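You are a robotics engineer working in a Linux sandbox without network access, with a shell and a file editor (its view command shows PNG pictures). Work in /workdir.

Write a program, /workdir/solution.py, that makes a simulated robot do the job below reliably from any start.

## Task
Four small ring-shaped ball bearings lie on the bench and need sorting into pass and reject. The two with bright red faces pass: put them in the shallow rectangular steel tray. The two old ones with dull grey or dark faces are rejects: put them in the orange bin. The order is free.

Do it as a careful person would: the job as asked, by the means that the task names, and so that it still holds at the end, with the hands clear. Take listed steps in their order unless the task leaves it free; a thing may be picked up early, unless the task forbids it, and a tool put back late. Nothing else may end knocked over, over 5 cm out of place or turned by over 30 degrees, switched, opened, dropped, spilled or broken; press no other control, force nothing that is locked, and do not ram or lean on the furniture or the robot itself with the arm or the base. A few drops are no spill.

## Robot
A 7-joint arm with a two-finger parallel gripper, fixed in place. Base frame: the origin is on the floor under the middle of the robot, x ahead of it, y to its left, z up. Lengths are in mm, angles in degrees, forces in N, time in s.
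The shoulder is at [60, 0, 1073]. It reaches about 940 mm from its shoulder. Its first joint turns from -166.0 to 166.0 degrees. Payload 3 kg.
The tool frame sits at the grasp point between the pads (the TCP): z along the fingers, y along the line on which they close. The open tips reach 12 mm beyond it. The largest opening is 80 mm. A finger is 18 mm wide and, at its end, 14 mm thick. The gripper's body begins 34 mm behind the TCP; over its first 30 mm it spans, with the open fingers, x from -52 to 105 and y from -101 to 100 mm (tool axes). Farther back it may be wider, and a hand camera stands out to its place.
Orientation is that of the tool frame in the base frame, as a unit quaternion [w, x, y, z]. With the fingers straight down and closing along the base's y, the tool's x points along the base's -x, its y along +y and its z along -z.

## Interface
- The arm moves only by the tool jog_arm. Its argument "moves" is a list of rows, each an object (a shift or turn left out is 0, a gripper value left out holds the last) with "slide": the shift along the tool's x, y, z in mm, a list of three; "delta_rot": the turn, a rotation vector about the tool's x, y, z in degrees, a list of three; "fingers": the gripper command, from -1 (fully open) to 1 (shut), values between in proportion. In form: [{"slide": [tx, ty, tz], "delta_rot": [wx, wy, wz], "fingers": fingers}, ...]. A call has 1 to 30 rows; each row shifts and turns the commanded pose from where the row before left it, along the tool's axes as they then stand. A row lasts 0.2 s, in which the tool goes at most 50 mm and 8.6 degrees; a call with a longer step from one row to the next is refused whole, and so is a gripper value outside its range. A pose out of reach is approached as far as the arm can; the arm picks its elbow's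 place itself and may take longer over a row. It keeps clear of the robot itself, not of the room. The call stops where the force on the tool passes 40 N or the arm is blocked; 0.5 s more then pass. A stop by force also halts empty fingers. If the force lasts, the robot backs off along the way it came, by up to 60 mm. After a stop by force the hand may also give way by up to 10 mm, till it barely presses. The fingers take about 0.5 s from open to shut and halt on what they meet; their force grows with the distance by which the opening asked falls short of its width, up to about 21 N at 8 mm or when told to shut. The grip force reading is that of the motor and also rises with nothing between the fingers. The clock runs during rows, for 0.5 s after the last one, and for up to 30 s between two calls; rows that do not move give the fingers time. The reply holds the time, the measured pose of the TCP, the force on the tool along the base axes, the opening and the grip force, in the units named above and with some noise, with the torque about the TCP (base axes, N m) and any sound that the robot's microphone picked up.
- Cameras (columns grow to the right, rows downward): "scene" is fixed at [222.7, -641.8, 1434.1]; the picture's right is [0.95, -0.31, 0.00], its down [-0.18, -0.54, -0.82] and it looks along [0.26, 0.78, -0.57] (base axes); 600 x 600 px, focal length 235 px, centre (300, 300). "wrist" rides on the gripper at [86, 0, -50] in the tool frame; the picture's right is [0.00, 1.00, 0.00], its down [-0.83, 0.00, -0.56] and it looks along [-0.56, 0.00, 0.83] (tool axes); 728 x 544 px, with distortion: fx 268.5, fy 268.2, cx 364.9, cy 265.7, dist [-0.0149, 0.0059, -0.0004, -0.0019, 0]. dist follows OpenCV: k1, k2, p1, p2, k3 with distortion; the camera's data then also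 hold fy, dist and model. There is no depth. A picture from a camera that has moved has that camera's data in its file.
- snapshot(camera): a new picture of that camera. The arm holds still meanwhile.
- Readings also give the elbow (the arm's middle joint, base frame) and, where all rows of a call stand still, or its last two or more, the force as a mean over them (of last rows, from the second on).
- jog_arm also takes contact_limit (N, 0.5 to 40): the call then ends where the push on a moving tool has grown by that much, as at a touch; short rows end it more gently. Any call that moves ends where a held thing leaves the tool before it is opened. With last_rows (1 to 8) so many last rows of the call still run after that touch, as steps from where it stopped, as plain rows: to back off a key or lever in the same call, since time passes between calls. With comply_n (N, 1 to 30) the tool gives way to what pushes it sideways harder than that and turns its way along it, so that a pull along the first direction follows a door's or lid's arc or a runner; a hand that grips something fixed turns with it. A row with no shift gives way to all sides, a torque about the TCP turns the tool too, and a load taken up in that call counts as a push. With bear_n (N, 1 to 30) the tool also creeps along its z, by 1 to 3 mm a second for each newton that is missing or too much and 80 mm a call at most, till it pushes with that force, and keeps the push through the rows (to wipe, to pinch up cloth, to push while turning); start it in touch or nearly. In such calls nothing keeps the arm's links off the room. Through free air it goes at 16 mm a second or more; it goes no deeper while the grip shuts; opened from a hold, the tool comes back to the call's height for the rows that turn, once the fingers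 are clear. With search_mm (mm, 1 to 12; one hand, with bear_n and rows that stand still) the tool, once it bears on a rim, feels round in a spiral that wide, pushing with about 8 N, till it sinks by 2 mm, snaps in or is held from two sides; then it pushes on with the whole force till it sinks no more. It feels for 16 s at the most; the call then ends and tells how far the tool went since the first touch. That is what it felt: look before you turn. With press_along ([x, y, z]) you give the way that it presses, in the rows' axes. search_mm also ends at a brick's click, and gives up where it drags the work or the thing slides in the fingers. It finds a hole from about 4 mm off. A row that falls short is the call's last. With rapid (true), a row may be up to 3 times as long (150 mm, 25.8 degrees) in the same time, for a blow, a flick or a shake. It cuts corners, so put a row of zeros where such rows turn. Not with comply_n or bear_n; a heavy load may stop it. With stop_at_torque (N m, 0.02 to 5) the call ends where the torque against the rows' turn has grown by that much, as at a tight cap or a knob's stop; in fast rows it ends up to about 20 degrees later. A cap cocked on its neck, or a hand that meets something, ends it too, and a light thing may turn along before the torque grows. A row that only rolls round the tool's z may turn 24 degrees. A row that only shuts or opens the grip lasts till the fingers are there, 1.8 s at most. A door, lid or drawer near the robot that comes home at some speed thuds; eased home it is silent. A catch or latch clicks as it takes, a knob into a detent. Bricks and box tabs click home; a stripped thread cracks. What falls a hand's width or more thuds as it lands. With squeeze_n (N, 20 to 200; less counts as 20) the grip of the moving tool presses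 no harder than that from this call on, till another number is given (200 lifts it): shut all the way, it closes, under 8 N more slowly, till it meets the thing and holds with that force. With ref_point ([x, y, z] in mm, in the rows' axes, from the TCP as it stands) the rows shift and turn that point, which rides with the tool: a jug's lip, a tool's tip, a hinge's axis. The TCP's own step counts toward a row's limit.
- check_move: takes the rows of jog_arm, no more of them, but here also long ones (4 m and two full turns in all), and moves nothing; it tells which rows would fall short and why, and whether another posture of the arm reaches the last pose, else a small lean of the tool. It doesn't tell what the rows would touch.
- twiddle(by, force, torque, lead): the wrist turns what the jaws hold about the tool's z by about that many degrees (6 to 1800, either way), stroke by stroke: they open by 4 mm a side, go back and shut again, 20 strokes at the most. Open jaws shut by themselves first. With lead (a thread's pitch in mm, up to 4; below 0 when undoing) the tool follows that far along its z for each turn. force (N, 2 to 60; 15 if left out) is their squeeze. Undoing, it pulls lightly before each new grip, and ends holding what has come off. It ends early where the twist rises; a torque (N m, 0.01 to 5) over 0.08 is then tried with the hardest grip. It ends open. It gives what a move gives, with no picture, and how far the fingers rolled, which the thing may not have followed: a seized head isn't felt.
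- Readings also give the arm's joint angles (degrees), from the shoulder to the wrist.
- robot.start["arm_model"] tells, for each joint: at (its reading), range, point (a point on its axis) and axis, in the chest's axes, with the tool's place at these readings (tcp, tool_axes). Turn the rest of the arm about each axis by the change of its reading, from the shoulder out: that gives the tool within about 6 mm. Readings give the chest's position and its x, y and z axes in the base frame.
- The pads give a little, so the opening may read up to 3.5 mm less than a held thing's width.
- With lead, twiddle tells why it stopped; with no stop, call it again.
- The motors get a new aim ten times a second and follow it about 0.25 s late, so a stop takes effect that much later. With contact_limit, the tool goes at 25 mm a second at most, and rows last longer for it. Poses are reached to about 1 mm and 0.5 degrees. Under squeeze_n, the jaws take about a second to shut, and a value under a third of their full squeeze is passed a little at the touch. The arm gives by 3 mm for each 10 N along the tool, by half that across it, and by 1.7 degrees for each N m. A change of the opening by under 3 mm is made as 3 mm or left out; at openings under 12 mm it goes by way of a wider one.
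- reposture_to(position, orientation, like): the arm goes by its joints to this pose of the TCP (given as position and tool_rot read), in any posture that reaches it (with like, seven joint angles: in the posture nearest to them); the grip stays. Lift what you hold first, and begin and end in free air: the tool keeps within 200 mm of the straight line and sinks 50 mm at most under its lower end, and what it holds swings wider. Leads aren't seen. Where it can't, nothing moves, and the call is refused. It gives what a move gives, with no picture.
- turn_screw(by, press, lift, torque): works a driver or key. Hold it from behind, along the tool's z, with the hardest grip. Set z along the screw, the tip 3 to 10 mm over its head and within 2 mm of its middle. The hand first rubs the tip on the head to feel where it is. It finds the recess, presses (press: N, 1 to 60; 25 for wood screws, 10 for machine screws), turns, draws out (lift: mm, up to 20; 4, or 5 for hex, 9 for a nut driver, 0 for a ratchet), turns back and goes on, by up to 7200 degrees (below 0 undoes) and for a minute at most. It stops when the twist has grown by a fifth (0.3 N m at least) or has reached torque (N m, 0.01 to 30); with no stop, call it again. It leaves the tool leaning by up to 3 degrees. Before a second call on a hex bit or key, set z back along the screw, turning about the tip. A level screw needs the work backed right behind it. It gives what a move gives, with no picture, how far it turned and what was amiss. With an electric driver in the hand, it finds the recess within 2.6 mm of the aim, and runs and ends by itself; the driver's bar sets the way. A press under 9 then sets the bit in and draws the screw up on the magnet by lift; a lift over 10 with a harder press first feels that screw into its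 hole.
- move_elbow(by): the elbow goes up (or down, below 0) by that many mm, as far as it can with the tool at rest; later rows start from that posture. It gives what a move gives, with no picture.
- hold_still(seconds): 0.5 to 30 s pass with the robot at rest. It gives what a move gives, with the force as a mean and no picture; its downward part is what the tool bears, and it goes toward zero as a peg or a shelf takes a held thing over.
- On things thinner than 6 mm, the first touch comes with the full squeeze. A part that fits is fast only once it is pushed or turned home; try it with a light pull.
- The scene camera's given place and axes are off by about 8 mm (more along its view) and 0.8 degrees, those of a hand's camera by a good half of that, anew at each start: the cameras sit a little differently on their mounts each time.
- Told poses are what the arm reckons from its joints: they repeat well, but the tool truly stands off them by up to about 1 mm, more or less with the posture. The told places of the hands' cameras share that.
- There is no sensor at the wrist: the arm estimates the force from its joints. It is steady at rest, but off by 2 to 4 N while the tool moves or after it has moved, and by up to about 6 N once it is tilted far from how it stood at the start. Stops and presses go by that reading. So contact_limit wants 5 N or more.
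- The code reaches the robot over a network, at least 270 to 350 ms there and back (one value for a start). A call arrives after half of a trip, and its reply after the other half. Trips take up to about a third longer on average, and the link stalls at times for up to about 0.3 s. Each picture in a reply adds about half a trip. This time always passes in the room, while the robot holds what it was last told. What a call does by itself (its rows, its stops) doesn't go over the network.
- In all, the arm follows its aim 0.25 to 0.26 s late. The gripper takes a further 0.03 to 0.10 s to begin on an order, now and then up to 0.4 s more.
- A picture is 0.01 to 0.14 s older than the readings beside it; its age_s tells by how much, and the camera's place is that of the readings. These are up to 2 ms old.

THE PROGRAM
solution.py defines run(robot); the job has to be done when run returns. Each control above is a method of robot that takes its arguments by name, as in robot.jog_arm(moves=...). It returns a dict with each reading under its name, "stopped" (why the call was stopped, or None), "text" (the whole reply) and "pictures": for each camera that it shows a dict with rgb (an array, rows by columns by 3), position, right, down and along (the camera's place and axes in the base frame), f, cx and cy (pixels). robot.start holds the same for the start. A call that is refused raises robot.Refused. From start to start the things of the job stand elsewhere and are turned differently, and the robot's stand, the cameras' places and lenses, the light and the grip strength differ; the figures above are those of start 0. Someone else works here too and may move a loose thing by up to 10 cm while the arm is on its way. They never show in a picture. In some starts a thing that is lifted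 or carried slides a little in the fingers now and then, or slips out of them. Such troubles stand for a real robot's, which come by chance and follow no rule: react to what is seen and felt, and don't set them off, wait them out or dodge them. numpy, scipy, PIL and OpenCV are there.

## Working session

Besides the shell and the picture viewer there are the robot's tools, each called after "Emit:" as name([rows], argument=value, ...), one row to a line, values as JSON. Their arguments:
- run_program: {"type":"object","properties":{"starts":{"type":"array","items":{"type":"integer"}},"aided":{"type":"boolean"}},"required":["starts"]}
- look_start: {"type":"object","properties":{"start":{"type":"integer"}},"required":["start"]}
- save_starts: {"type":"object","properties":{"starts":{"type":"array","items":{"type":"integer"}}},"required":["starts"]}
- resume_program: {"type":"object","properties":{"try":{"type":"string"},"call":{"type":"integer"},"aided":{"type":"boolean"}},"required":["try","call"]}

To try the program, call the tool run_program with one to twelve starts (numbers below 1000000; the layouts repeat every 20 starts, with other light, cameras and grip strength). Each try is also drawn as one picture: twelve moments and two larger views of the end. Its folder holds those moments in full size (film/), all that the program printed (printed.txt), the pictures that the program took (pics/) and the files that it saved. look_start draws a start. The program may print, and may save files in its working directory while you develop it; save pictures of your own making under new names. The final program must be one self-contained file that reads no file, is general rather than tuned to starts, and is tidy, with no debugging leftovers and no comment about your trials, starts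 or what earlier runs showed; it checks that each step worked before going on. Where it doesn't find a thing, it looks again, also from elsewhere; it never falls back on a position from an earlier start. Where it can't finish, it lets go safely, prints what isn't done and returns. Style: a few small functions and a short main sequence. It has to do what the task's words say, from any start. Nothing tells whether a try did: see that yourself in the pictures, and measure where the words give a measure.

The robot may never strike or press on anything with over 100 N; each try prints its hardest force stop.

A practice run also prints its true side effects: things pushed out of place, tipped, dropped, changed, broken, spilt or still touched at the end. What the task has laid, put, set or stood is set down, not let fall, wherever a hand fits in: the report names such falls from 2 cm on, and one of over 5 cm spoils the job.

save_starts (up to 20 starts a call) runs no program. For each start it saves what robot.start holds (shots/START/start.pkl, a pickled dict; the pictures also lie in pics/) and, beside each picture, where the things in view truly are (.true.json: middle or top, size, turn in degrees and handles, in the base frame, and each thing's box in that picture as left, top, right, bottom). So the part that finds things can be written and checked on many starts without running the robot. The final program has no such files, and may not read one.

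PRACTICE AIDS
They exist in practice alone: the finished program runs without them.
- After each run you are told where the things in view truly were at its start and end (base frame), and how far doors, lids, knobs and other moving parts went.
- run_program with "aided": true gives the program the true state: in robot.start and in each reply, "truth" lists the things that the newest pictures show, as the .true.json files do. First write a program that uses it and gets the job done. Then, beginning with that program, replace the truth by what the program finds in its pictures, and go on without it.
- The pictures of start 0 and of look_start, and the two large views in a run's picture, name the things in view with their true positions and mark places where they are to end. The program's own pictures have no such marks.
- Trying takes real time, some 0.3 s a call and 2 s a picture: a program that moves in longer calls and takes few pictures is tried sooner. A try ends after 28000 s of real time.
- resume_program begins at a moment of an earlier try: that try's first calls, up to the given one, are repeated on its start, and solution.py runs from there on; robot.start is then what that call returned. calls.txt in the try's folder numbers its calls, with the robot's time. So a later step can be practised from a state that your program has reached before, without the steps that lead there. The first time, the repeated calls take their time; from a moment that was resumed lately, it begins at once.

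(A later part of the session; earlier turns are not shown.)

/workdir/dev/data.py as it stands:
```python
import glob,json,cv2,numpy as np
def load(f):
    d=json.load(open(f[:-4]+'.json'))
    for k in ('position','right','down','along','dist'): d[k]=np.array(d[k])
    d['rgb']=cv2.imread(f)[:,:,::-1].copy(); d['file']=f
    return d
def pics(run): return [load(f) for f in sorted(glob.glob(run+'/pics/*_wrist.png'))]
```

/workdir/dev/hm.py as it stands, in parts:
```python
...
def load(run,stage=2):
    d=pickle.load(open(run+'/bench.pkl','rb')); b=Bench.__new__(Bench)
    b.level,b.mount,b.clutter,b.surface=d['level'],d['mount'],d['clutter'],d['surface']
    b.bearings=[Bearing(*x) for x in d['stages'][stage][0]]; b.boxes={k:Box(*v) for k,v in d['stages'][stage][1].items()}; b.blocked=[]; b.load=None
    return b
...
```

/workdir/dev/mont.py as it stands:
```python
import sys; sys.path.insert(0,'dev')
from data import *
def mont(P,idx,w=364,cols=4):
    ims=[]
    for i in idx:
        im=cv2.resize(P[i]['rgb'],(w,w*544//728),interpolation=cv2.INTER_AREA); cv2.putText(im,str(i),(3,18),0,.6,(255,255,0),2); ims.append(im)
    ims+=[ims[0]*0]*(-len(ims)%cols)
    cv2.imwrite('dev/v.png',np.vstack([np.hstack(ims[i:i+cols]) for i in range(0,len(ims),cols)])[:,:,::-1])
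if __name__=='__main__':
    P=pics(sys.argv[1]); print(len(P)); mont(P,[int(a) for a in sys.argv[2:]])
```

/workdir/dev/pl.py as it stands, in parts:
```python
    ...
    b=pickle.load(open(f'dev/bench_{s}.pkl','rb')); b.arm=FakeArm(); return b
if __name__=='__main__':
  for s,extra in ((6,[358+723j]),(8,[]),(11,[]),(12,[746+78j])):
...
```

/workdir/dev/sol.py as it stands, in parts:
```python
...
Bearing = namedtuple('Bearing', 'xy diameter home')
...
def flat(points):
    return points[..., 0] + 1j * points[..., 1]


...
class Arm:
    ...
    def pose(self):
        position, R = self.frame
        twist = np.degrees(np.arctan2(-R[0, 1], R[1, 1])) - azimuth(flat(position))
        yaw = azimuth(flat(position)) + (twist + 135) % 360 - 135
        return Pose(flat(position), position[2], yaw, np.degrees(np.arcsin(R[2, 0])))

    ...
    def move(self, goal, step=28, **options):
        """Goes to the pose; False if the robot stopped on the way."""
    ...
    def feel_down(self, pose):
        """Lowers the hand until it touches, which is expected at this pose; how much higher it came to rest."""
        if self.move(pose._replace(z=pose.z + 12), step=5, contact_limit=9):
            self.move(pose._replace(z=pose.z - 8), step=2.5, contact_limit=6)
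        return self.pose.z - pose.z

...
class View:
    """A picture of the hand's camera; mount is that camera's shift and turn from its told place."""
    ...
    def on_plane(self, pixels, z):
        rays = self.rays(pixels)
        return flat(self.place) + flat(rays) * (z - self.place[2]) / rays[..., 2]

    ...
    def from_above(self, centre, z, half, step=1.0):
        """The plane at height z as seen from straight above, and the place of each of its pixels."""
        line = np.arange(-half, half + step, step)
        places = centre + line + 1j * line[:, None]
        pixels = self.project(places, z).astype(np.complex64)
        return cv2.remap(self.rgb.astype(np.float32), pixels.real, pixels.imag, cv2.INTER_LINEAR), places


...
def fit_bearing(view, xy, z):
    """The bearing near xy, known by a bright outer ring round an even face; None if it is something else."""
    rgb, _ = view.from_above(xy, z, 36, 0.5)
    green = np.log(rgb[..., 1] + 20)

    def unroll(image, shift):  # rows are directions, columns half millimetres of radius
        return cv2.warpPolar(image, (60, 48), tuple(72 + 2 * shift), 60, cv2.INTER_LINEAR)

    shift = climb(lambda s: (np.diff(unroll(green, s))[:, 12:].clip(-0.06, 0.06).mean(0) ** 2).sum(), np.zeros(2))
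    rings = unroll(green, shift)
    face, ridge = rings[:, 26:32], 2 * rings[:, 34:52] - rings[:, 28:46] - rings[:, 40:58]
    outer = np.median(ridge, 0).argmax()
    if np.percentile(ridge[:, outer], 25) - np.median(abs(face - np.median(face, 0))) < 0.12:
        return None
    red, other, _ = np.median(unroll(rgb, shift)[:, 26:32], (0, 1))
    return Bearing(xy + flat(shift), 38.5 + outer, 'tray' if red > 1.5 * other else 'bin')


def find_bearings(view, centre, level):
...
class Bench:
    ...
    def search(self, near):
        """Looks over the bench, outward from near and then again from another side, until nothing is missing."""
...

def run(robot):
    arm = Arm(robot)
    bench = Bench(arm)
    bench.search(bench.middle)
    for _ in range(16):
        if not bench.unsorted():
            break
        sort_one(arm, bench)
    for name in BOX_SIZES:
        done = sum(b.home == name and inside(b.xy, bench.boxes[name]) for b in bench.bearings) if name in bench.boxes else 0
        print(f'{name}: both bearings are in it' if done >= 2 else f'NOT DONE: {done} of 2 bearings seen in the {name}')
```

Emit:
run_program(starts=[20,21,22,23,24,25])

```text
start 20: the program ran to its end; ended at 236 s after 127 calls; force stops 1, the hardest at 40 N; side effects: none; picture: runs/011_start20/film.png
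truly, at the start (base frame, mm): red-sealed bearing middle [503.0, 340.0, 886.0], turned 45.0 degrees; steel parts tray middle [528.0, 643.0, 891.0], turned 93.0 degrees; red-sealed bearing middle [523.0, 259.0, 886.0], turned 88.0 degrees; old bearing middle [630.0, 320.0, 887.0], turned -90.0 degrees; orange parts bin middle [577.0, 26.0, 915.0], turned -99.0 degrees; old bearing middle [532.0, 422.0, 887.0], turned -51.0 degrees
truly, at the end (base frame, mm): red-sealed bearing middle [529.0, 677.0, 890.0], turned 64.0 degrees; steel parts tray middle [528.0, 643.0, 891.0], turned 93.0 degrees; red-sealed bearing middle [528.0, 619.0, 890.0], turned 103.0 degrees; old bearing middle [581.0, 54.0, 890.0], turned -166.0 degrees; orange parts bin middle [578.0, 26.0, 915.0], turned -99.0 degrees; old bearing middle [574.0, 0.0, 890.0], turned -141.0 degrees; fitted regulator middle [791.0, 500.0, 1022.0], turned -90.0 degrees; regulator screw middle [801.0, 523.0, 1009.0], turned -90.0 degrees; clean alternator middle [820.0, 500.0, 956.0], turned -90.0 degrees; upper middle drawer middle [591.0, 577.0, 736.0], slid to 0.0 (shut 0.0, open 320.0); sealed white parts bag middle [708.0, 913.0, 904.0]; black screwdriver middle [613.0, 944.0, 892.0], turned -35.0 degrees
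truly, parts that move: upper middle drawer slides from 0 (shut) to 320 (open) mm: 0 at the start, 0 to 0 on the way, 0 at the end; lower middle drawer slides from 0 (shut) to 320 (open) mm: 0 at the start, 0 to 0 on the way, 0 at the end; upper right drawer slides from 0 (shut) to 320 (open) mm: 0 at the start, 0 to 0 on the way, 0 at the end; vice jaw slides from 0 (shut) to 90 (open) mm: 30 at the start, 30 to 30 on the way, 30 at the end; lower right drawer slides from 0 (shut) to 320 (open) mm: 0 at the start, 0 to 0 on the way, 0 at the end; vice handle turns from 0 (shut) to 6480 (open) degrees: 2160 at the start, 2160 to 2160 on the way, 2160 at the end
tray: both bearings are in it
bin: both bearings are in it

start 21: the program ran to its end; ended at 313 s after 168 calls; force stops 0; side effects: none; picture: runs/011_start21/film.png
truly, at the start (base frame, mm): red-sealed bearing middle [185.0, 695.0, 886.0], turned 28.0 degrees; steel parts tray middle [76.0, 785.0, 891.0], turned 114.0 degrees; red-sealed bearing middle [355.0, 552.0, 886.0], turned -47.0 degrees; old bearing middle [140.0, 585.0, 887.0], turned 82.0 degrees; orange parts bin middle [339.0, 403.0, 915.0], turned 129.0 degrees; old bearing middle [182.0, 501.0, 887.0], turned 160.0 degrees; rusty rotor middle [596.0, 554.0, 929.0], turned -45.0 degrees
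truly, at the end (base frame, mm): red-sealed bearing middle [95.0, 749.0, 890.0], turned 29.0 degrees; steel parts tray middle [76.0, 785.0, 891.0], turned 114.0 degrees; red-sealed bearing middle [65.0, 792.0, 890.0], turned -29.0 degrees; old bearing middle [342.0, 377.0, 890.0], turned 69.0 degrees; orange parts bin middle [340.0, 403.0, 915.0], turned 129.0 degrees; old bearing middle [325.0, 428.0, 890.0], turned 68.0 degrees; fitted regulator middle [241.0, 878.0, 1022.0], turned -45.0 degrees; regulator screw middle [232.0, 901.0, 1009.0], turned -45.0 degrees; regulator screw middle [265.0, 868.0, 1009.0], turned -45.0 degrees; clean alternator middle [262.0, 898.0, 956.0], turned -45.0 degrees; ribbed pulley middle [414.0, 739.0, 1017.0], turned -25.0 degrees; upper middle drawer middle [45.0, 791.0, 736.0], slid to 0.0 (shut 0.0, open 320.0); pulley-up alternator middle [414.0, 739.0, 956.0], turned -25.0 degrees
truly, parts that move: vice jaw slides from 0 (shut) to 90 (open) mm: 30 at the start, 30 to 30 on the way, 30 at the end; vice handle turns from 0 (shut) to 6480 (open) degrees: 2160 at the start, 2160 to 2160 on the way, 2160 at the end; upper right drawer slides from 0 (shut) to 320 (open) mm: 0 at the start, 0 to 0 on the way, 0 at the end; charger switch turns from -12 (shut) to 12 (open) degrees: -12 at the start, -12 to -12 on the way, -12 at the end; lamp switch turns from -12 (shut) to 12 (open) degrees: 12 at the start, 12 to 12 on the way, 12 at the end; upper middle drawer slides from 0 (shut) to 320 (open) mm: 0 at the start, 0 to 0 on the way, 0 at the end; lower middle drawer slides from 0 (shut) to 320 (open) mm: 0 at the start, 0 to 0 on the way, 0 at the end; lower right drawer slides from 0 (shut) to 320 (open) mm: 0 at the start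, 0 to 0 on the way, 0 at the end
tray: both bearings are in it
bin: both bearings are in it

start 22: the program ran to its end; ended at 346 s after 201 calls; force stops 1, the hardest at 40 N; side effects: none; picture: runs/011_start22/film.png
truly, at the start (base frame, mm): red-sealed bearing middle [314.0, 324.0, 886.0], turned -135.0 degrees; steel parts tray middle [-12.0, 829.0, 891.0], turned 2.0 degrees; red-sealed bearing middle [298.0, 545.0, 886.0], turned 79.0 degrees; old bearing middle [327.0, 424.0, 887.0], turned -72.0 degrees; orange parts bin middle [443.0, 211.0, 915.0], turned 157.0 degrees; old bearing middle [264.0, 380.0, 887.0], turned 51.0 degrees; ribbed pulley middle [414.0, 668.0, 1017.0], turned -25.0 degrees; fitted regulator middle [241.0, 807.0, 1022.0], turned -45.0 degrees; regulator screw middle [265.0, 797.0, 1009.0], turned -45.0 degrees; pulley-up alternator middle [414.0, 668.0, 956.0], turned -25.0 degrees; regulator screw middle [232.0, 830.0, 1009.0], turned -45.0 degrees; clean alternator middle [262.0, 827.0, 956.0], turned -45.0 degrees; bright rotor middle [511.0, 568.0, 929.0], turned -45.0 degrees
truly, at the end (base frame, mm): red-sealed bearing middle [17.0, 836.0, 890.0], turned -82.0 degrees; steel parts tray middle [-12.0, 829.0, 891.0], turned 2.0 degrees; red-sealed bearing middle [-36.0, 818.0, 890.0], turned 129.0 degrees; orange parts bin middle [443.0, 211.0, 915.0], turned 157.0 degrees; regulator screw middle [232.0, 830.0, 1009.0], turned -45.0 degrees; fitted regulator middle [241.0, 807.0, 1022.0], turned -45.0 degrees; clean alternator middle [262.0, 827.0, 956.0], turned -45.0 degrees; sealed white parts bag middle [-110.0, 1040.0, 904.0]; black screwdriver middle [-199.0, 996.0, 892.0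], turned 10.0 degrees; upper middle drawer middle [45.0, 720.0, 736.0], slid to 0.0 (shut 0.0, open 320.0)
truly, parts that move: upper middle drawer slides from 0 (shut) to 320 (open) mm: 0 at the start, 0 to 0 on the way, 0 at the end; upper right drawer slides from 0 (shut) to 320 (open) mm: 0 at the start, 0 to 0 on the way, 0 at the end; lower right drawer slides from 0 (shut) to 320 (open) mm: 0 at the start, 0 to 0 on the way, 0 at the end; vice jaw slides from 0 (shut) to 90 (open) mm: 30 at the start, 30 to 30 on the way, 30 at the end; vice handle turns from 0 (shut) to 6480 (open) degrees: 2160 at the start, 2160 to 2160 on the way, 2160 at the end; tool case lid turns from 0 (shut) to 110 (open) degrees: -0 at the start, -0 to -0 on the way, -0 at the end; lower middle drawer slides from 0 (shut) to 320 (open) mm: 0 at the start, 0 to 0 on the way, 0 at the end; red case latch turns from 0 (shut) to 80 (open) degrees: 0 at the start, 0 to 0 on the way, 0 at the end
tray: both bearings are in it
bin: both bearings are in it

start 23: the program ran to its end; ended at 256 s after 133 calls; force stops 0; side effects: none; picture: runs/011_start23/film.png
truly, at the start (base frame, mm): red-sealed bearing middle [128.0, 602.0, 886.0], turned 10.0 degrees; steel parts tray middle [19.0, 759.0, 891.0], turned 139.0 degrees; red-sealed bearing middle [180.0, 494.0, 886.0], turned -79.0 degrees; old bearing middle [168.0, 663.0, 887.0], turned -156.0 degrees; orange parts bin middle [413.0, 421.0, 915.0], turned 51.0 degrees; old bearing middle [271.0, 430.0, 887.0], turned -135.0 degrees; shaft nut middle [413.0, 739.0, 1026.0], turned -25.0 degrees; ribbed pulley middle [413.0, 739.0, 1017.0], turned -25.0 degrees; pulley-up alternator middle [414.0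, 739.0, 956.0], turned -25.0 degrees; regulator screw middle [264.0, 868.0, 1009.0], turned -45.0 degrees; fitted regulator middle [241.0, 878.0, 1022.0], turned -45.0 degrees; bright rotor middle [511.0, 639.0, 929.0], turned -45.0 degrees
truly, at the end (base frame, mm): red-sealed bearing middle [38.0, 740.0, 890.0], turned 19.0 degrees; steel parts tray middle [19.0, 759.0, 891.0], turned 139.0 degrees; red-sealed bearing middle [17.0, 785.0, 890.0], turned -96.0 degrees; orange parts bin middle [414.0, 422.0, 915.0], turned 51.0 degrees; fitted regulator middle [241.0, 878.0, 1022.0], turned -45.0 degrees; regulator screw middle [231.0, 901.0, 1009.0], turned -45.0 degrees; regulator screw middle [264.0, 868.0, 1009.0], turned -45.0 degrees; clean alternator middle [261.0, 898.0, 956.0], turned -45.0 degrees; upper middle drawer middle [45.0, 791.0, 736.0], slid to 0.0 (shut 0.0, open 320.0); ribbed pulley middle [413.0, 739.0, 1017.0], turned -25.0 degrees
truly, parts that move: upper right drawer slides from 0 (shut) to 320 (open) mm: 0 at the start, 0 to 0 on the way, 0 at the end; upper middle drawer slides from 0 (shut) to 320 (open) mm: 0 at the start, 0 to 0 on the way, 0 at the end; lower right drawer slides from 0 (shut) to 320 (open) mm: 0 at the start, 0 to 0 on the way, 0 at the end; vice jaw slides from 0 (shut) to 90 (open) mm: 30 at the start, 30 to 30 on the way, 30 at the end; lower middle drawer slides from 0 (shut) to 320 (open) mm: 0 at the start, 0 to 0 on the way, 0 at the end
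tray: both bearings are in it
bin: both bearings are in it

start 24: the program ran to its end; ended at 253 s after 128 calls; force stops 0; side effects: none; picture: runs/011_start24/film.png
truly, at the start (base frame, mm): red-sealed bearing middle [136.0, 615.0, 886.0], turned -140.0 degrees; steel parts tray middle [27.0, 758.0, 891.0], turned -76.0 degrees; red-sealed bearing middle [333.0, 596.0, 886.0], turned 162.0 degrees; old bearing middle [239.0, 607.0, 887.0], turned 133.0 degrees; orange parts bin middle [472.0, 321.0, 915.0], turned 8.0 degrees; old bearing middle [277.0, 404.0, 887.0], turned -30.0 degrees; rusty rotor middle [596.0, 554.0, 929.0], turned -45.0 degrees
truly, at the end (base frame, mm): red-sealed bearing middle [35.0, 733.0, 890.0], turned -161.0 degrees; steel parts tray middle [27.0, 758.0, 891.0], turned -76.0 degrees; red-sealed bearing middle [23.0, 786.0, 890.0], turned 159.0 degrees; orange parts bin middle [472.0, 321.0, 915.0], turned 8.0 degrees; fitted regulator middle [241.0, 878.0, 1022.0], turned -45.0 degrees; regulator screw middle [232.0, 901.0, 1009.0], turned -45.0 degrees; regulator screw middle [265.0, 868.0, 1009.0], turned -45.0 degrees; clean alternator middle [262.0, 898.0, 956.0], turned -45.0 degrees; upper middle drawer middle [45.0, 791.0, 736.0], slid to 0.0 (shut 0.0, open 320.0); ribbed pulley middle [414.0, 739.0, 1017.0], turned -25.0 degrees
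truly, parts that move: vice jaw slides from 0 (shut) to 90 (open) mm: 30 at the start, 30 to 30 on the way, 30 at the end; vice handle turns from 0 (shut) to 6480 (open) degrees: 2160 at the start, 2160 to 2160 on the way, 2160 at the end; upper right drawer slides from 0 (shut) to 320 (open) mm: 0 at the start, 0 to 0 on the way, 0 at the end; charger switch turns from -12 (shut) to 12 (open) degrees: -12 at the start, -12 to -12 on the way, -12 at the end; lamp switch turns from -12 (shut) to 12 (open) degrees: 12 at the start, 12 to 12 on the way, 12 at the end; upper middle drawer slides from 0 (shut) to 320 (open) mm: 0 at the start, 0 to 0 on the way, 0 at the end; lower right drawer slides from 0 (shut) to 320 (open) mm: 0 at the start, 0 to 0 on the way, 0 at the end; lower middle drawer slides from 0 (shut) to 320 (open) mm: 0 at the start, 0 to 0 on the way, 0 at the end
tray: both bearings are in it
bin: both bearings are in it

start 25: the program ran to its end; ended at 323 s after 178 calls; force stops 0; side effects: none; picture: runs/011_start25/film.png
truly, at the start (base frame, mm): red-sealed bearing middle [419.0, 390.0, 886.0], turned 17.0 degrees; steel parts tray middle [549.0, 617.0, 891.0], turned 33.0 degrees; red-sealed bearing middle [613.0, 183.0, 886.0], turned 137.0 degrees; old bearing middle [421.0, 283.0, 887.0], turned 48.0 degrees; orange parts bin middle [597.0, -59.0, 915.0], turned -104.0 degrees; old bearing middle [538.0, 331.0, 887.0], turned 79.0 degrees
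truly, at the end (base frame, mm): red-sealed bearing middle [523.0, 602.0, 890.0], turned 40.0 degrees; steel parts tray middle [549.0, 617.0, 891.0], turned 33.0 degrees; red-sealed bearing middle [570.0, 625.0, 890.0], turned -164.0 degrees; orange parts bin middle [598.0, -59.0, 915.0], turned -104.0 degrees; fitted regulator middle [741.0, 450.0, 1022.0], turned -90.0 degrees; regulator screw middle [751.0, 473.0, 1009.0], turned -90.0 degrees; regulator screw middle [751.0, 426.0, 1009.0], turned -90.0 degrees; clean alternator middle [770.0, 450.0, 956.0], turned -90.0 degrees; ribbed pulley middle [765.0, 230.0, 1017.0], turned -70.0 degrees; upper middle drawer middle [541.0, 527.0, 736.0], slid to 0.0 (shut 0.0, open 320.0); pulley-up alternator middle [765.0, 230.0, 956.0], turned -70.0 degrees
truly, parts that move: upper right drawer slides from 0 (shut) to 320 (open) mm: 0 at the start, 0 to 0 on the way, 0 at the end; upper middle drawer slides from 0 (shut) to 320 (open) mm: 0 at the start, 0 to 0 on the way, 0 at the end; vice jaw slides from 0 (shut) to 90 (open) mm: 30 at the start, 30 to 30 on the way, 30 at the end; vice handle turns from 0 (shut) to 6480 (open) degrees: 2160 at the start, 2160 to 2160 on the way, 2160 at the end; charger switch turns from -12 (shut) to 12 (open) degrees: -12 at the start, -12 to -12 on the way, -12 at the end; lamp switch turns from -12 (shut) to 12 (open) degrees: 12 at the start, 12 to 12 on the way, 12 at the end; lower middle drawer slides from 0 (shut) to 320 (open) mm: 0 at the start, 0 to 0 on the way, 0 at the end; lower right drawer slides from 0 (shut) to 320 (open) mm: 0 at the start, 0 to 0 on the way, 0 at the end
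tray: both bearings are in it
bin: both bearings are in it
```

```bash
cd /workdir && for s in 20 22; do echo == $s; cut -c1-200 runs/011_start$s/log.txt | grep -v inspect; done; grep -n -i "force\|stop" runs/011_start20/calls.txt | head -5
```

```text
== 20
18 p6 __init__  ->  880.4 [-0.2  0.3  2.5 -0.3 -0.2 -0.1] t42(502,341) b52(532,422) t46(522,260) b46(629,320) X70(577,25,81) X22(529,641,93)
33 p9 glance (532,422) 13.5 41.8 0 ->  b48(630,320) b52(532,422) t46(523,260) t42(503,341) X70(577,25,81) X22(530,641,93)
42 p9 feel_down P(532,422,892.4 tw0 l0 r633) -> -0.3 P(532,423,892.1 tw-0 l0 r633)[-1.2, 1.7, 3.2]
45 p9 grip 0 ->  50.4
45 p9 pick  b52(532,422) -> True 
51 p10 glance (577,25) 70 2.7 -20 ->  b46(631,321) t46(523,260) t42(503,341) X70(578,26,80) X22(530,641,93)
61 p10 feel_down P(574,-1,916.4 tw-47 l0 r514) -> -0.9 P(574,-1,915.5 tw-47 l-0 r514)[-0.1, 1.1, 2.0]
80 p15 glance (523,259) 13.5 29.2 -5 ->  t46(522,259) b48(629,320) t40(503,340) b50(574,-2) X70(578,25,80) X22(530,641,93)
89 p15 move P(522,259,885.2 tw-0 l-5 r530) -> False P(522,259,892.9 tw-0 l-5 r529) stopped in row 7: the force on the tool passed its limit at 40 N (the [-0.4, 1.2, 3.0]
89 p15 feel_down P(522,259,893.2 tw-0 l-5 r530) -> -0.3 P(522,259,892.9 tw-0 l-5 r529)[-0.4, 1.2, 3.0]
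91 p15 grip 0 ->  45.1
91 p15 pick  t46(524,258) -> True 
97 p16 glance (530,641) 22 53.7 -20 ->  b48(629,320) t40(503,340) b50(574,-2) X70(578,25,80) X22(528,642,93)
109 p16 feel_down P(527,618,898.2 tw-9 l-5 r774) -> 0.4 P(527,618,898.6 tw-9 l-5 r775)[-0.6, 1.6, 5.2]
130 p21 glance (630,320) 13.5 29.3 0 ->  b46(630,320) t40(504,340) b46(528,622) b50(574,-2) X70(578,25,80) X22(529,642,93)
138 p21 feel_down P(630,320,892.4 tw0 l0 r654) -> -0.2 P(630,320,892.2 tw0 l-0 r654)[1.0, 1.3, 5.0]
141 p21 grip 0 ->  46.2
141 p21 pick  b48(629,320) -> True 
146 p22 glance (578,25) 70 2.8 -20 ->  b52(575,0) t40(504,340) b46(528,622) X70(579,26,81) X22(529,642,93)
157 p22 feel_down P(582,55,916.4 tw-53 l0 r525) -> -0.7 P(582,55,915.7 tw-53 l-0 r525)[-2.0, 1.3, 3.0]
198 p35 glance (503,340) 13.5 37.5 -5 ->  t42(502,340) b46(582,52) t46(529,622) b50(575,-0) X70(580,25,80) X22(530,641,93)
207 p35 feel_down P(502,340,893.2 tw0 l-5 r558) -> -0.4 P(502,340,892.8 tw0 l-5 r558)[-0.9, 1.1, 4.6]
209 p35 grip 0 ->  38.6
209 p35 pick  t40(504,339) -> True 
214 p36 glance (530,641) 22 53.8 -20 ->  t48(529,620) b46(582,52) b50(575,-0) X70(580,25,80) X22(528,642,93)
227 p36 feel_down P(527,676,899.8 tw-1 l-10 r821) -> -1.7 P(528,676,898.1 tw-1 l-10 r822)[0.7, -0.1, 2.0]
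== 22
14 p6 __init__  ->  879.9 [-0.6 -4.1 10.3  0.3 -0.3  0.3] t46(296,544) b52(262,379) b46(326,423) t40(313,324) X70(443,210,156)
48 p15 glance (263,379) 13.5 81.8 0 ->  t42(313,323) b52(263,379) b46(326,423) t46(298,544) X70(443,210,156) X22(-10,828,1)
57 p15 feel_down P(263,379,891.9 tw20 l0 r430) -> 0.2 P(263,379,892.1 tw20 l-0 r430)[0.1, 0.3, 2.1]
60 p15 grip 0 ->  50.4
60 p15 pick  b50(263,379) -> True 
61 p15 move P(263,379,997.8 tw20 l0 r430) -> False P(264,378,981.1 tw20 l-0 r430) stopped in row 4: the held thing left the tool; the commanded pose is [-0.3, -0.3, 0.5]
61 p16 glance (443,210) 70 28.7 -20 ->  t42(313,323) b52(264,379) b46(326,423) t46(298,544) X70(443,210,156) X22(-10,828,1)
76 p21 glance (264,379) 13.5 81.7 0 ->  t42(312,323) b52(264,379) b46(326,423) t46(298,544) X70(443,210,156) X22(-10,828,1)
84 p21 feel_down P(264,379,891.9 tw20 l0 r430) -> 0.5 P(264,380,892.4 tw20 l0 r431)[-0.4, 0.9, 0.5]
87 p21 grip 0 ->  50.4
87 p21 pick  b52(264,379) -> True 
92 p22 glance (443,210) 70 28.7 -20 ->  t42(312,323) b46(326,423) t46(298,544) X70(443,210,157) X22(-10,828,1)
101 p22 feel_down P(468,199,915.9 tw3 l0 r454) -> -0.2 P(468,200,915.7 tw3 l-0 r454)[-1.4, -0.2, 1.1]
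119 p27 glance (326,423) 13.5 57.8 0 ->  b48(326,423) t46(297,543) b52(469,198) t42(313,324) X70(444,210,157) X22(-10,828,1)
128 p27 feel_down P(326,423,891.9 tw0 l0 r500) -> 0.4 P(326,423,892.3 tw0 l-0 r500)[-1.3, -0.9, 2.2]
130 p27 grip 0 ->  45.5
130 p27 pick  b46(327,424) -> True 
132 p27 move P(327,423,997.0 tw-0 l0 r500) -> False P(328,423,992.8 tw-0 l0 r500) stopped in row 4: the held thing left the tool; the commanded pose is [-0.8, -0.8, -0.2]
132 p28 glance (444,210) 70 28.7 -20 ->  t42(312,324) b46(318,431) t46(297,543) b52(469,198) X70(444,210,157) X22(-10,828,1)
146 p33 glance (319,431) 13.5 59.0 0 ->  b48(318,431) t46(297,543) b52(469,197) t42(313,324) X70(444,210,157) X22(-10,828,1)
155 p33 feel_down P(318,431,891.9 tw0 l0 r502) -> 0.7 P(318,430,892.6 tw0 l0 r502)[-0.8, -0.5, 1.3]
158 p33 grip 0 ->  46.4
158 p33 pick  b46(318,430) -> True 
163 p34 glance (444,210) 70 28.7 -20 ->  b52(469,201) t46(297,543) t42(313,324) X70(443,210,157) X22(-10,828,1)
172 p34 feel_down P(419,219,915.9 tw-3 l0 r421) -> -0.0 P(419,219,915.9 tw-3 l-0 r420)[0.8, -0.3, 1.6]
191 p39 glance (297,544) 13.5 66.4 -20 ->  t46(296,543) b52(468,200) b48(419,218) t40(314,323) X70(443,210,157) X22(-10,828,1)
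200 p39 move P(296,542,886.3 tw0 l-20 r591) -> False P(295,541,894.7 tw0 l-20 r590) stopped in row 7: the force on the tool passed its limit at 40 N (the [-1.2, -1.1, 0.5]
200 p39 feel_down P(296,542,894.3 tw0 l-20 r591) -> 0.4 P(295,541,894.7 tw0 l-20 r590)[-1.2, -1.1, 0.5]
202 p39 grip 0 ->  44.0
202 p39 pick  t46(297,543) -> True 
204 p39 move P(296,542,1007.0 tw0 l-20 r591) -> False P(295,542,982.6 tw0 l-20 r590) stopped in row 4: the held thing left the tool; the commanded pose is [0.5, -0.1, 1.6]
204 p40 glance (-10,828) 22 94.8 -20 ->  t46(296,543) b52(468,200) b48(419,218) t40(314,323) X70(443,210,157) X22(-10,828,1)
219 p45 glance (297,544) 13.5 66.5 -20 ->  t46(296,543) b52(468,200) b48(419,218) t40(314,323) X70(443,210,157) X22(-10,828,1)
228 p45 feel_down P(295,541,894.3 tw0 l-20 r590) -> 0.3 P(296,541,894.6 tw-0 l-20 r590)[-1.1, -0.8, -0.9]
231 p45 grip 0 ->  44.2
231 p45 pick  t46(297,544) -> True 
237 p46 glance (-10,828) 22 94.8 -20 ->  b52(468,200) b48(419,218) t40(314,323) X70(443,210,157) X22(-12,828,1)
249 p46 feel_down P(-35,815,899.3 tw18 l-20 r821) -> 0.7 P(-35,815,900.0 tw18 l-20 r821)[-0.8, -1.9, 1.3]
272 p51 glance (313,323) 13.5 -8.1 -10 ->  b52(471,197) t42(312,323) b46(421,217) t46(-36,820) X70(444,210,157) X22(-11,828,1)
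280 p51 feel_down P(312,324,893.3 tw-70 l-10 r410) -> 0.4 P(311,324,893.7 tw-70 l-10 r410)[-2.3, -1.9, 3.4]
283 p51 grip 0 ->  38.9
283 p51 pick  t40(314,323) -> True 
288 p51 move P(-11,824,1014.4 tw0 l-20 r827) -> False P(210,634,984.3 tw-30 l-16 r651) stopped in row 16: the held thing left the tool; the commanded pose is[-0.8, -2.1, 0.3]
288 p52 glance (-11,828) 22 94.9 -20 ->  t40(235,610) b52(471,197) b46(421,217) t46(-36,820) X70(444,210,157) X22(-11,828,1)
303 p57 glance (236,610) 13.5 73.9 -20 ->  t40(236,610) t46(-38,821) b52(471,197) b46(421,217) X70(444,210,157) X22(-10,829,1)
312 p57 feel_down P(235,608,894.3 tw0 l-20 r633) -> 0.3 P(235,607,894.6 tw0 l-20 r632)[0.5, -1.2, 1.6]
315 p57 grip 0 ->  38.3
315 p57 pick  t42(236,610) -> True 
320 p58 glance (-10,829) 22 94.8 -20 ->  t48(-37,820) b52(471,197) b46(421,217) X70(444,210,157) X22(-12,828,1)
333 p58 feel_down P(14,833,899.3 tw-38 l-20 r835) -> 1.1 P(14,833,900.4 tw-38 l-20 r835)[-0.2, -1.2, 1.2]
```

```bash
cd /workdir && sed -n 40,62p runs/011_start20/calls.txt | cut -c1-260; grep -h "stopped" runs/011_start2*/calls.txt | head -5 | cut -c1-400; cat runs/011_start20/printed.txt | head
```

```text
40 75.9 s snapshot
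41 79.6 s jog_arm
42 79.9 s snapshot
43 83.0 s jog_arm
44 84.5 s jog_arm
45 86.5 s jog_arm
46 88.6 s jog_arm
47 89.6 s jog_arm
48 91.3 s jog_arm
49 92.6 s jog_arm
50 96.8 s jog_arm
51 97.1 s snapshot
52 104.5 s jog_arm
53 106.7 s jog_arm
54 109.2 s jog_arm
55 110.4 s jog_arm
56 111.7 s jog_arm
57 112.8 s jog_arm
58 115.0 s jog_arm
59 115.4 s snapshot
60 116.8 s jog_arm
61 117.1 s snapshot
62 122.9 s jog_arm
tray: both bearings are in it
bin: both bearings are in it
```

View /workdir/runs/011_start22/film.png

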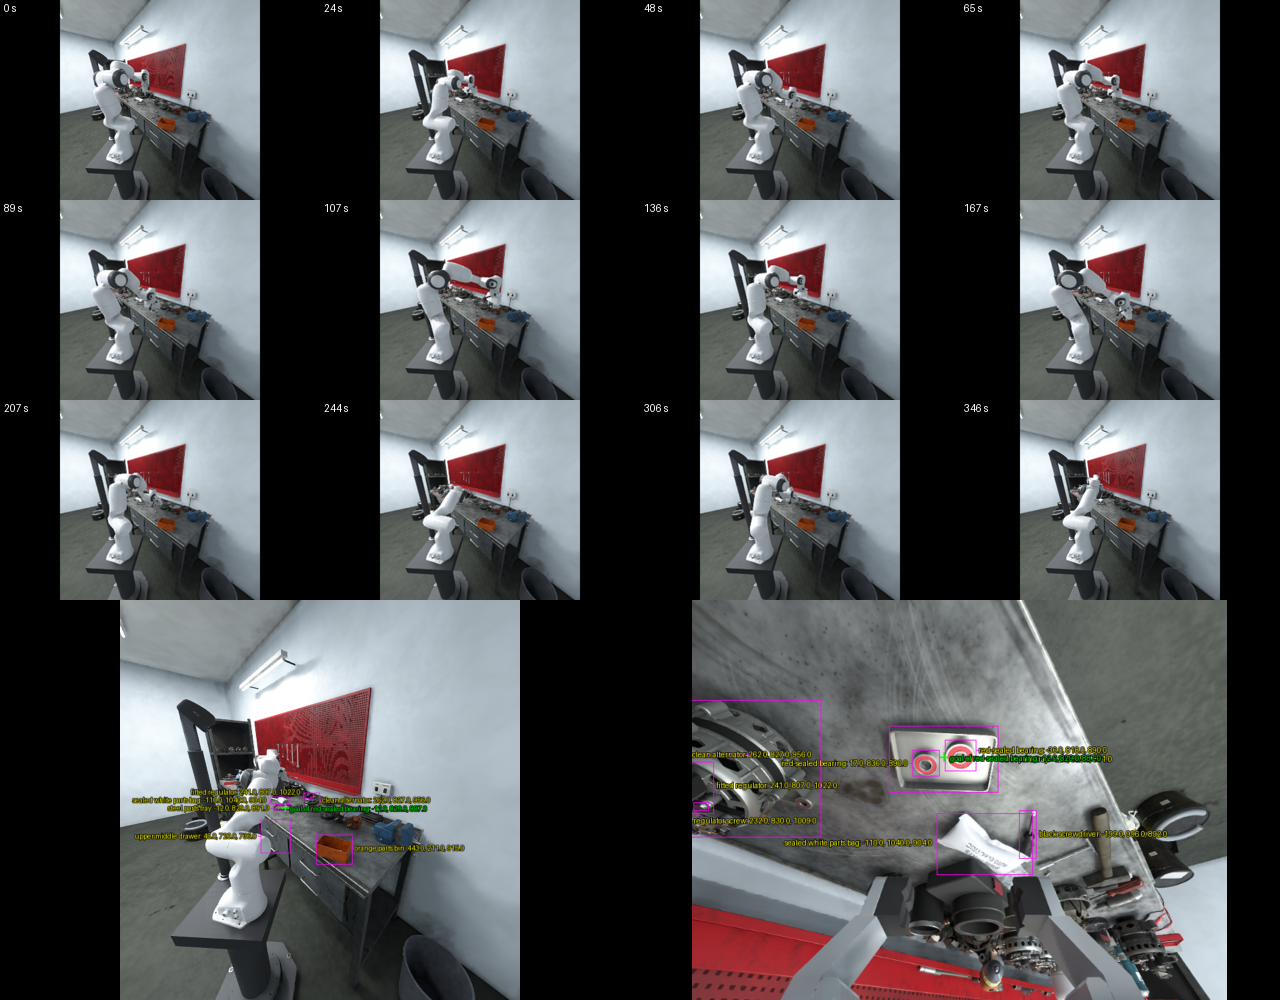

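```bash
cd /workdir && cp dev/sol.py /tmp/s.py && python - <<'E'
s=open('/workdir/dev/sol.py').read()
s=s[:s.index('def run(robot):')]+'''
def run(robot):
    arm = Arm(robot); arm.fingers = 1 - 60/40
    p = arm.pose; print(p)
    import re
    for step in (2.5, 2.5, 1.5, 1.5, 1, 1, 1, 0.6, 0.6):
        arm.move(p._replace(z=899 + np.random.rand()))
        t = arm.state['time_s']
        arm.move(p._replace(z=888), step=step, contact_limit=6)
        print(step, round(arm.state['time_s'] - t, 1), round(arm.pose.z, 1), arm.state['force'], str(arm.state['stopped'])[:110])
'''
open('/workdir/solution.py','w').write(s)
E
```

```text
(no output)
```

Emit:
resume_program(try="011_start20", call=45)

```text
start 20: the program ran to its end; ended at 120 s after 18 calls; force stops 0; side effects: none; picture: runs/012_start20/film.png
truly, at the start (base frame, mm): red-sealed bearing middle [503.0, 340.0, 886.0], turned 45.0 degrees; steel parts tray middle [528.0, 643.0, 891.0], turned 93.0 degrees; red-sealed bearing middle [523.0, 259.0, 886.0], turned 88.0 degrees; old bearing middle [630.0, 320.0, 887.0], turned -90.0 degrees; orange parts bin middle [577.0, 26.0, 915.0], turned -99.0 degrees; old bearing middle [532.0, 422.0, 887.0], turned -51.0 degrees
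truly, at the end (base frame, mm): red-sealed bearing middle [503.0, 340.0, 886.0], turned 45.0 degrees; steel parts tray middle [528.0, 643.0, 891.0], turned 93.0 degrees; red-sealed bearing middle [523.0, 259.0, 886.0], turned 88.0 degrees; old bearing middle [630.0, 320.0, 887.0], turned -90.0 degrees; orange parts bin middle [578.0, 26.0, 915.0], turned -99.0 degrees; old bearing middle [574.0, 0.0, 890.0], turned -141.0 degrees; upper right drawer middle [591.0, 52.0, 736.0], slid to 0.0 (shut 0.0, open 320.0); pulley-up alternator middle [815.0, 280.0, 956.0], turned -70.0 degrees; ribbed pulley middle [815.0, 280.0, 1017.0], turned -70.0 degrees; bright rotor middle [813.0, 140.0, 929.0], turned -90.0 degrees; upper middle drawer middle [591.0, 577.0, 736.0], slid to 0.0 (shut 0.0, open 320.0); lower right drawer middle [591.0, 52.0, 592.0], slid to 0.0 (shut 0.0, open 320.0); fitted regulator middle [791.0, 500.0, 1022.0], turned -90.0 degrees; rusty rotor middle [813.0, 20.0, 929.0], turned -90.0 degrees; clean alternator middle [820.0, 500.0, 956.0], turned -90.0 degrees; lower middle drawer middle [591.0, 577.0, 592.0], slid to 0.0 (shut 0.0, open 320.0)
truly, parts that move: upper middle drawer slides from 0 (shut) to 320 (open) mm: 0 at the start, 0 to 0 on the way, 0 at the end; lower middle drawer slides from 0 (shut) to 320 (open) mm: 0 at the start, 0 to 0 on the way, 0 at the end; upper right drawer slides from 0 (shut) to 320 (open) mm: 0 at the start, 0 to 0 on the way, 0 at the end; vice jaw slides from 0 (shut) to 90 (open) mm: 30 at the start, 30 to 30 on the way, 30 at the end; lower right drawer slides from 0 (shut) to 320 (open) mm: 0 at the start, 0 to 0 on the way, 0 at the end
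Pose(xy=np.complex128(522.4+259.3j), z=np.float64(904.7), yaw=np.float64(29.208280169158627), lean=np.float64(-4.946677509705432))
2.5 1.8 893.0 [-0.2, 1.3, 4.4] stopped in row 5: the force on the tool changed by as much as was asked; the commanded pose now lies on the ro
2.5 2.0 892.9 [-0.9, 2.6, 3.2] stopped in row 5: the force on the tool changed by as much as was asked; the commanded pose now lies on the ro
1.5 2.2 892.7 [-0.5, 0.9, 5.4] stopped in row 7: the force on the tool changed by as much as was asked; the commanded pose now lies on the ro
1.5 2.4 893.0 [-1.8, 1.0, 5.2] stopped in row 8: the force on the tool changed by as much as was asked; the commanded pose now lies on the ro
1 2.9 893.0 [0.9, 1.1, 1.4] stopped in row 10: the force on the tool changed by as much as was asked; the commanded pose now lies on the r
1 2.6 892.9 [-0.2, 0.1, 2.9] stopped in row 9: the force on the tool changed by as much as was asked; the commanded pose now lies on the ro
1 3.0 892.6 [1.1, -0.1, 1.4] stopped in row 11: the force on the tool changed by as much as was asked; the commanded pose now lies on the r
0.6 3.9 892.8 [1.0, 1.0, 2.0] stopped in row 15: the force on the tool changed by as much as was asked; the commanded pose now lies on the r
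0.6 3.6 892.9 [0.8, 2.2, 3.1] stopped in row 14: the force on the tool changed by as much as was asked; the commanded pose now lies on the r
```

```bash
cd /workdir && cut -c1-200 runs/011_start20/log.txt | sed -n 15,36p; python dev/mont.py runs/011_start20 16 17 18 20 25 27 29 31
```

```text
91 p15 pick  t46(524,258) -> True 
97 p16 glance (530,641) 22 53.7 -20 ->  b48(629,320) t40(503,340) b50(574,-2) X70(578,25,80) X22(528,642,93)
109 p16 feel_down P(527,618,898.2 tw-9 l-5 r774) -> 0.4 P(527,618,898.6 tw-9 l-5 r775)[-0.6, 1.6, 5.2]
117 p18 inspect (528,642) ->  t46(529,620) b48(629,320) t40(503,340) b50(574,-2) X70(578,25,80) X22(529,642,93)
125 p20 inspect (629,320) ->  b46(630,320) t40(504,340) b46(528,622) b50(574,-2) X70(578,25,80) X22(529,642,93)
130 p21 glance (630,320) 13.5 29.3 0 ->  b46(630,320) t40(504,340) b46(528,622) b50(574,-2) X70(578,25,80) X22(529,642,93)
138 p21 feel_down P(630,320,892.4 tw0 l0 r654) -> -0.2 P(630,320,892.2 tw0 l-0 r654)[1.0, 1.3, 5.0]
141 p21 grip 0 ->  46.2
141 p21 pick  b48(629,320) -> True 
146 p22 glance (578,25) 70 2.8 -20 ->  b52(575,0) t40(504,340) b46(528,622) X70(579,26,81) X22(529,642,93)
157 p22 feel_down P(582,55,916.4 tw-53 l0 r525) -> -0.7 P(582,55,915.7 tw-53 l-0 r525)[-2.0, 1.3, 3.0]
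164 p24 inspect (579,26) ->  b52(574,-0) b48(582,55) t40(504,340) b46(528,622) X70(579,25,81) X22(529,642,93)
169 p26 inspect (600,50) 0 ->  b52(574,0) b48(582,55) t42(504,340) b46(528,622) X70(579,26,81) X22(529,642,93)
174 p28 inspect (500,50) 0 ->  b50(575,-0) b46(583,54) t40(504,339) b46(528,622) X70(580,25,80) X22(529,642,93)
181 p30 inspect (750,0) 0 ->  b50(575,-0) b46(583,54) t40(504,339) b46(528,622) X70(580,25,80) X22(529,642,93)
188 p32 inspect (650,400) 0 ->  t46(528,622) b50(575,-0) b46(583,54) t40(504,339) X70(580,25,80) X22(530,641,93)
194 p34 inspect (504,339) ->  b46(582,52) t42(503,340) t46(529,622) b50(575,-0) X70(580,25,80) X22(530,641,93)
198 p35 glance (503,340) 13.5 37.5 -5 ->  t42(502,340) b46(582,52) t46(529,622) b50(575,-0) X70(580,25,80) X22(530,641,93)
207 p35 feel_down P(502,340,893.2 tw0 l-5 r558) -> -0.4 P(502,340,892.8 tw0 l-5 r558)[-0.9, 1.1, 4.6]
209 p35 grip 0 ->  38.6
209 p35 pick  t40(504,339) -> True 
214 p36 glance (530,641) 22 53.8 -20 ->  t48(529,620) b46(582,52) b50(575,-0) X70(580,25,80) X22(528,642,93)
39
```

View /workdir/dev/v.png

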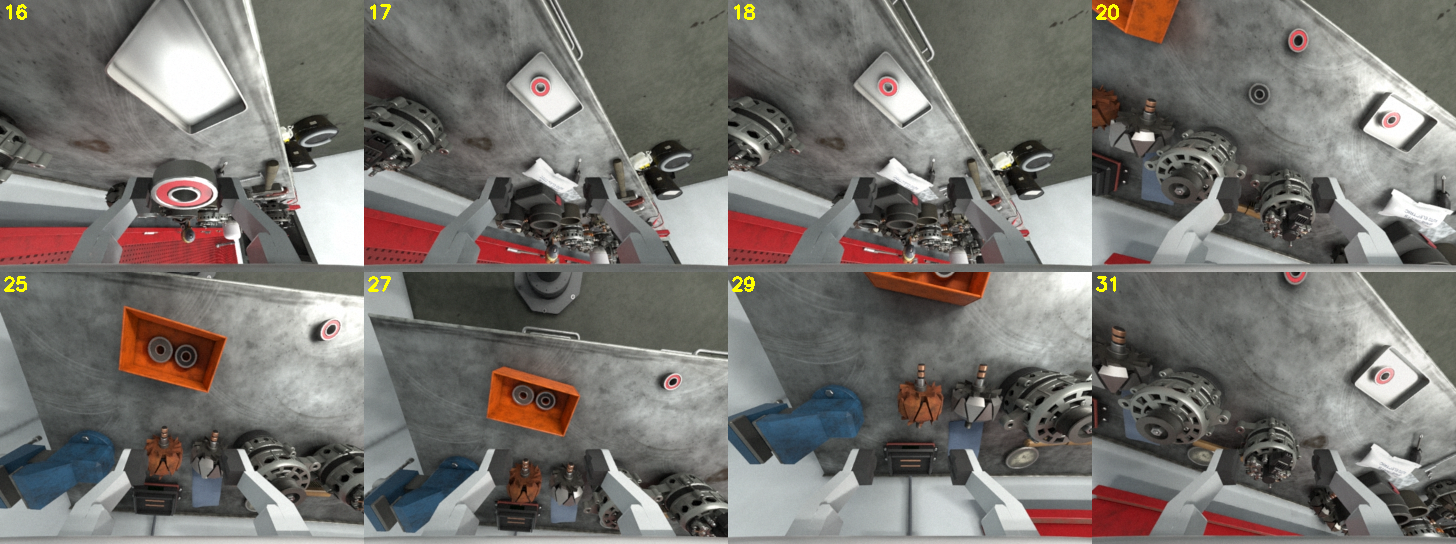

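```bash
cd /workdir && cat > dev/col.py <<'E'
import sys,re,os,pickle; sys.path.insert(0,'dev')
from data import *
import sol
from sol import *
from multiprocessing import Pool
def work(run):
    out=[]
    try:
        l=open(run+'/log.txt').readline()
        m=re.search(r'->\s+([\d.]+) \[([^\]]*)\]',l); level=float(m[1]); mount=np.array(m[2].split(),float)
    except Exception: return out
    for i,p in enumerate(pics(run)):
        v=View(p,mount)
        for b in find_bearings(v,v.on_plane(364+170j,level),level):
            rgb,pl=v.from_above(b.xy,level+13.5,30,0.5)
            r=abs(pl-b.xy)
            out.append((run,i,b,np.median(rgb[(r>13)&(r<16)],0),np.uint8(rgb)))
    return out
if __name__=='__main__':
    runs=[r for r in sorted(glob.glob('runs/0*')) if os.path.exists(r+'/log.txt') and r>=sys.argv[1]]
    with Pool(2) as P: D=sum(P.map(work,runs),[])
    pickle.dump(D,open('dev/col.pkl','wb'))
    c=np.array([d[3] for d in D]); q=c[:,0]/c[:,1]
    h,e=np.histogram(q,np.arange(0.7,3.05,0.05)); print(len(D),[(round(a,2),int(n)) for a,n in zip(e.tolist(),h) if n])
    o=[k for k in np.argsort(q)]
    split=np.searchsorted(q[o],1.35)
    sel=o[split-24:split+24]
    ims=[]
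    for k in sel:
        im=D[k][4].copy(); cv2.putText(im,'%.2f'%q[k],(2,14),0,.5,(255,255,0),1); ims.append(im)
    cv2.imwrite('dev/v.png',np.vstack([np.hstack(ims[i:i+12]) for i in range(0,48,12)])[:,:,::-1])
E
OMP_NUM_THREADS=1 python dev/col.py runs/008
```

```text
848 [(0.9, 8), (0.95, 106), (1.0, 142), (1.05, 33), (1.1, 30), (1.15, 14), (1.2, 10), (1.25, 4), (1.3, 2), (1.35, 2), (1.4, 1), (1.5, 4), (1.6, 1), (1.65, 10), (1.7, 6), (1.75, 9), (1.8, 7), (1.85, 4), (1.9, 10), (1.95, 13), (2.0, 13), (2.05, 6), (2.1, 10), (2.15, 15), (2.2, 11), (2.25, 11), (2.3, 16), (2.35, 14), (2.4, 22), (2.45, 16), (2.5, 15), (2.55, 18), (2.6, 14), (2.65, 17), (2.7, 13), (2.75, 13), (2.8, 9), (2.85, 16), (2.9, 13), (2.95, 17)]
```

View /workdir/dev/v.png

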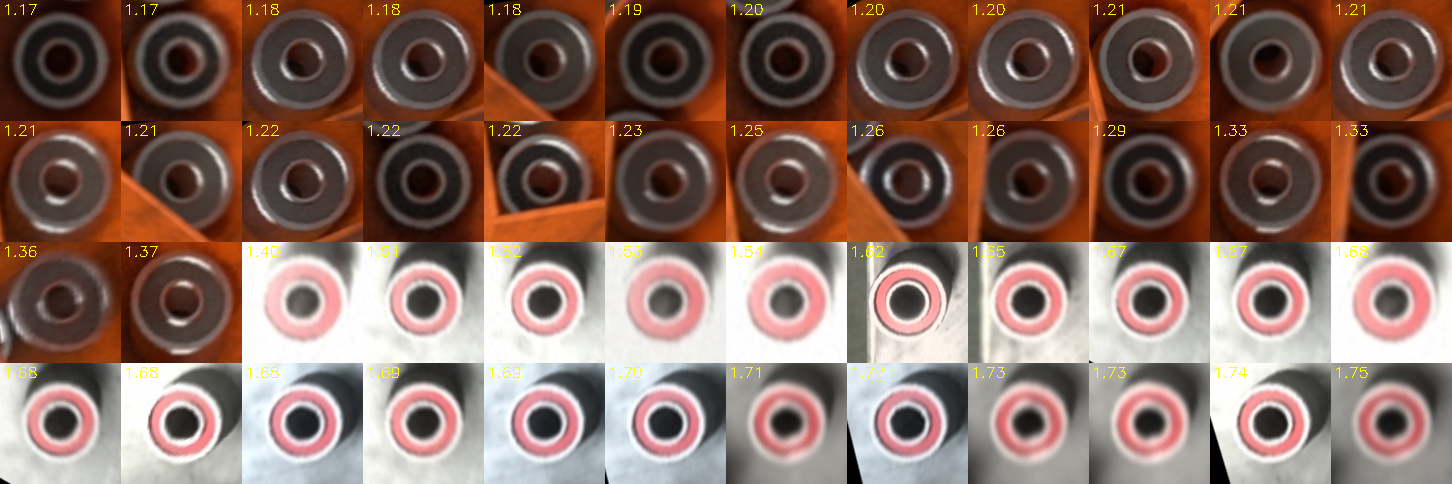

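```bash
cd /workdir && python - <<'E'
import pickle,sys,numpy as np; sys.path.insert(0,'dev')
D=pickle.load(open('dev/col.pkl','rb'))
c=np.array([d[3] for d in D]); q=c[:,0]-c[:,1]
h,e=np.histogram(q,np.arange(-20,220,5)); print([(a,int(n)) for a,n in zip(e.tolist(),h) if n])
for k in np.argsort(q):
    if 18<q[k]<85: print(D[k][0],D[k][1],c[k].round(),D[k][2].diameter)
E
```

```text
[(-5, 114), (0, 161), (5, 61), (10, 11), (15, 3), (20, 1), (70, 1), (80, 4), (85, 7), (90, 10), (95, 17), (100, 15), (105, 20), (110, 28), (115, 20), (120, 37), (125, 45), (130, 65), (135, 57), (140, 49), (145, 47), (150, 28), (155, 20), (160, 9), (165, 11), (170, 6), (175, 1)]
runs/011_start22 51 [70. 52. 47.] 51.5
runs/011_start25 36 [76. 55. 48.] 50.5
runs/011_start20 19 [251. 179. 180.] 46.5
runs/011_start20 25 [241. 160. 160.] 41.5
runs/011_start20 31 [236. 154. 155.] 46.5
runs/011_start21 21 [196. 112. 112.] 40.5
runs/011_start20 26 [245. 161. 162.] 40.5
```

```bash
cd /workdir && python - <<'E'
p='/workdir/dev/sol.py'
s=open(p).read()
s=s.replace("""    red, other, _ = np.median(unroll(rgb, shift)[:, 26:32], (0, 1))
    return Bearing(xy + flat(shift), 38.5 + outer, 'tray' if red > 1.5 * other else 'bin')""",
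"""    redness = np.median(unroll(rgb[..., 0] - rgb[..., 1], shift)[:, 26:32])
    return Bearing(xy + flat(shift), 38.5 + outer, 'tray' if redness > 42 else 'bin')""")
s=s.replace("""        if self.move(pose._replace(z=pose.z + 12), step=5, contact_limit=9):
            self.move(pose._replace(z=pose.z - 8), step=2.5, contact_limit=6)
""","""        for above, step, limit in ((20, 5, 9), (4, 1.6, 6), (-8, 0.8, 6)):
            if not self.move(pose._replace(z=pose.z + above), step, contact_limit=limit):
                break
""")
open(p,'w').write(s)
E
cat dev/sol.py dev/trace.py > solution.py
```

```text
(no output)
```

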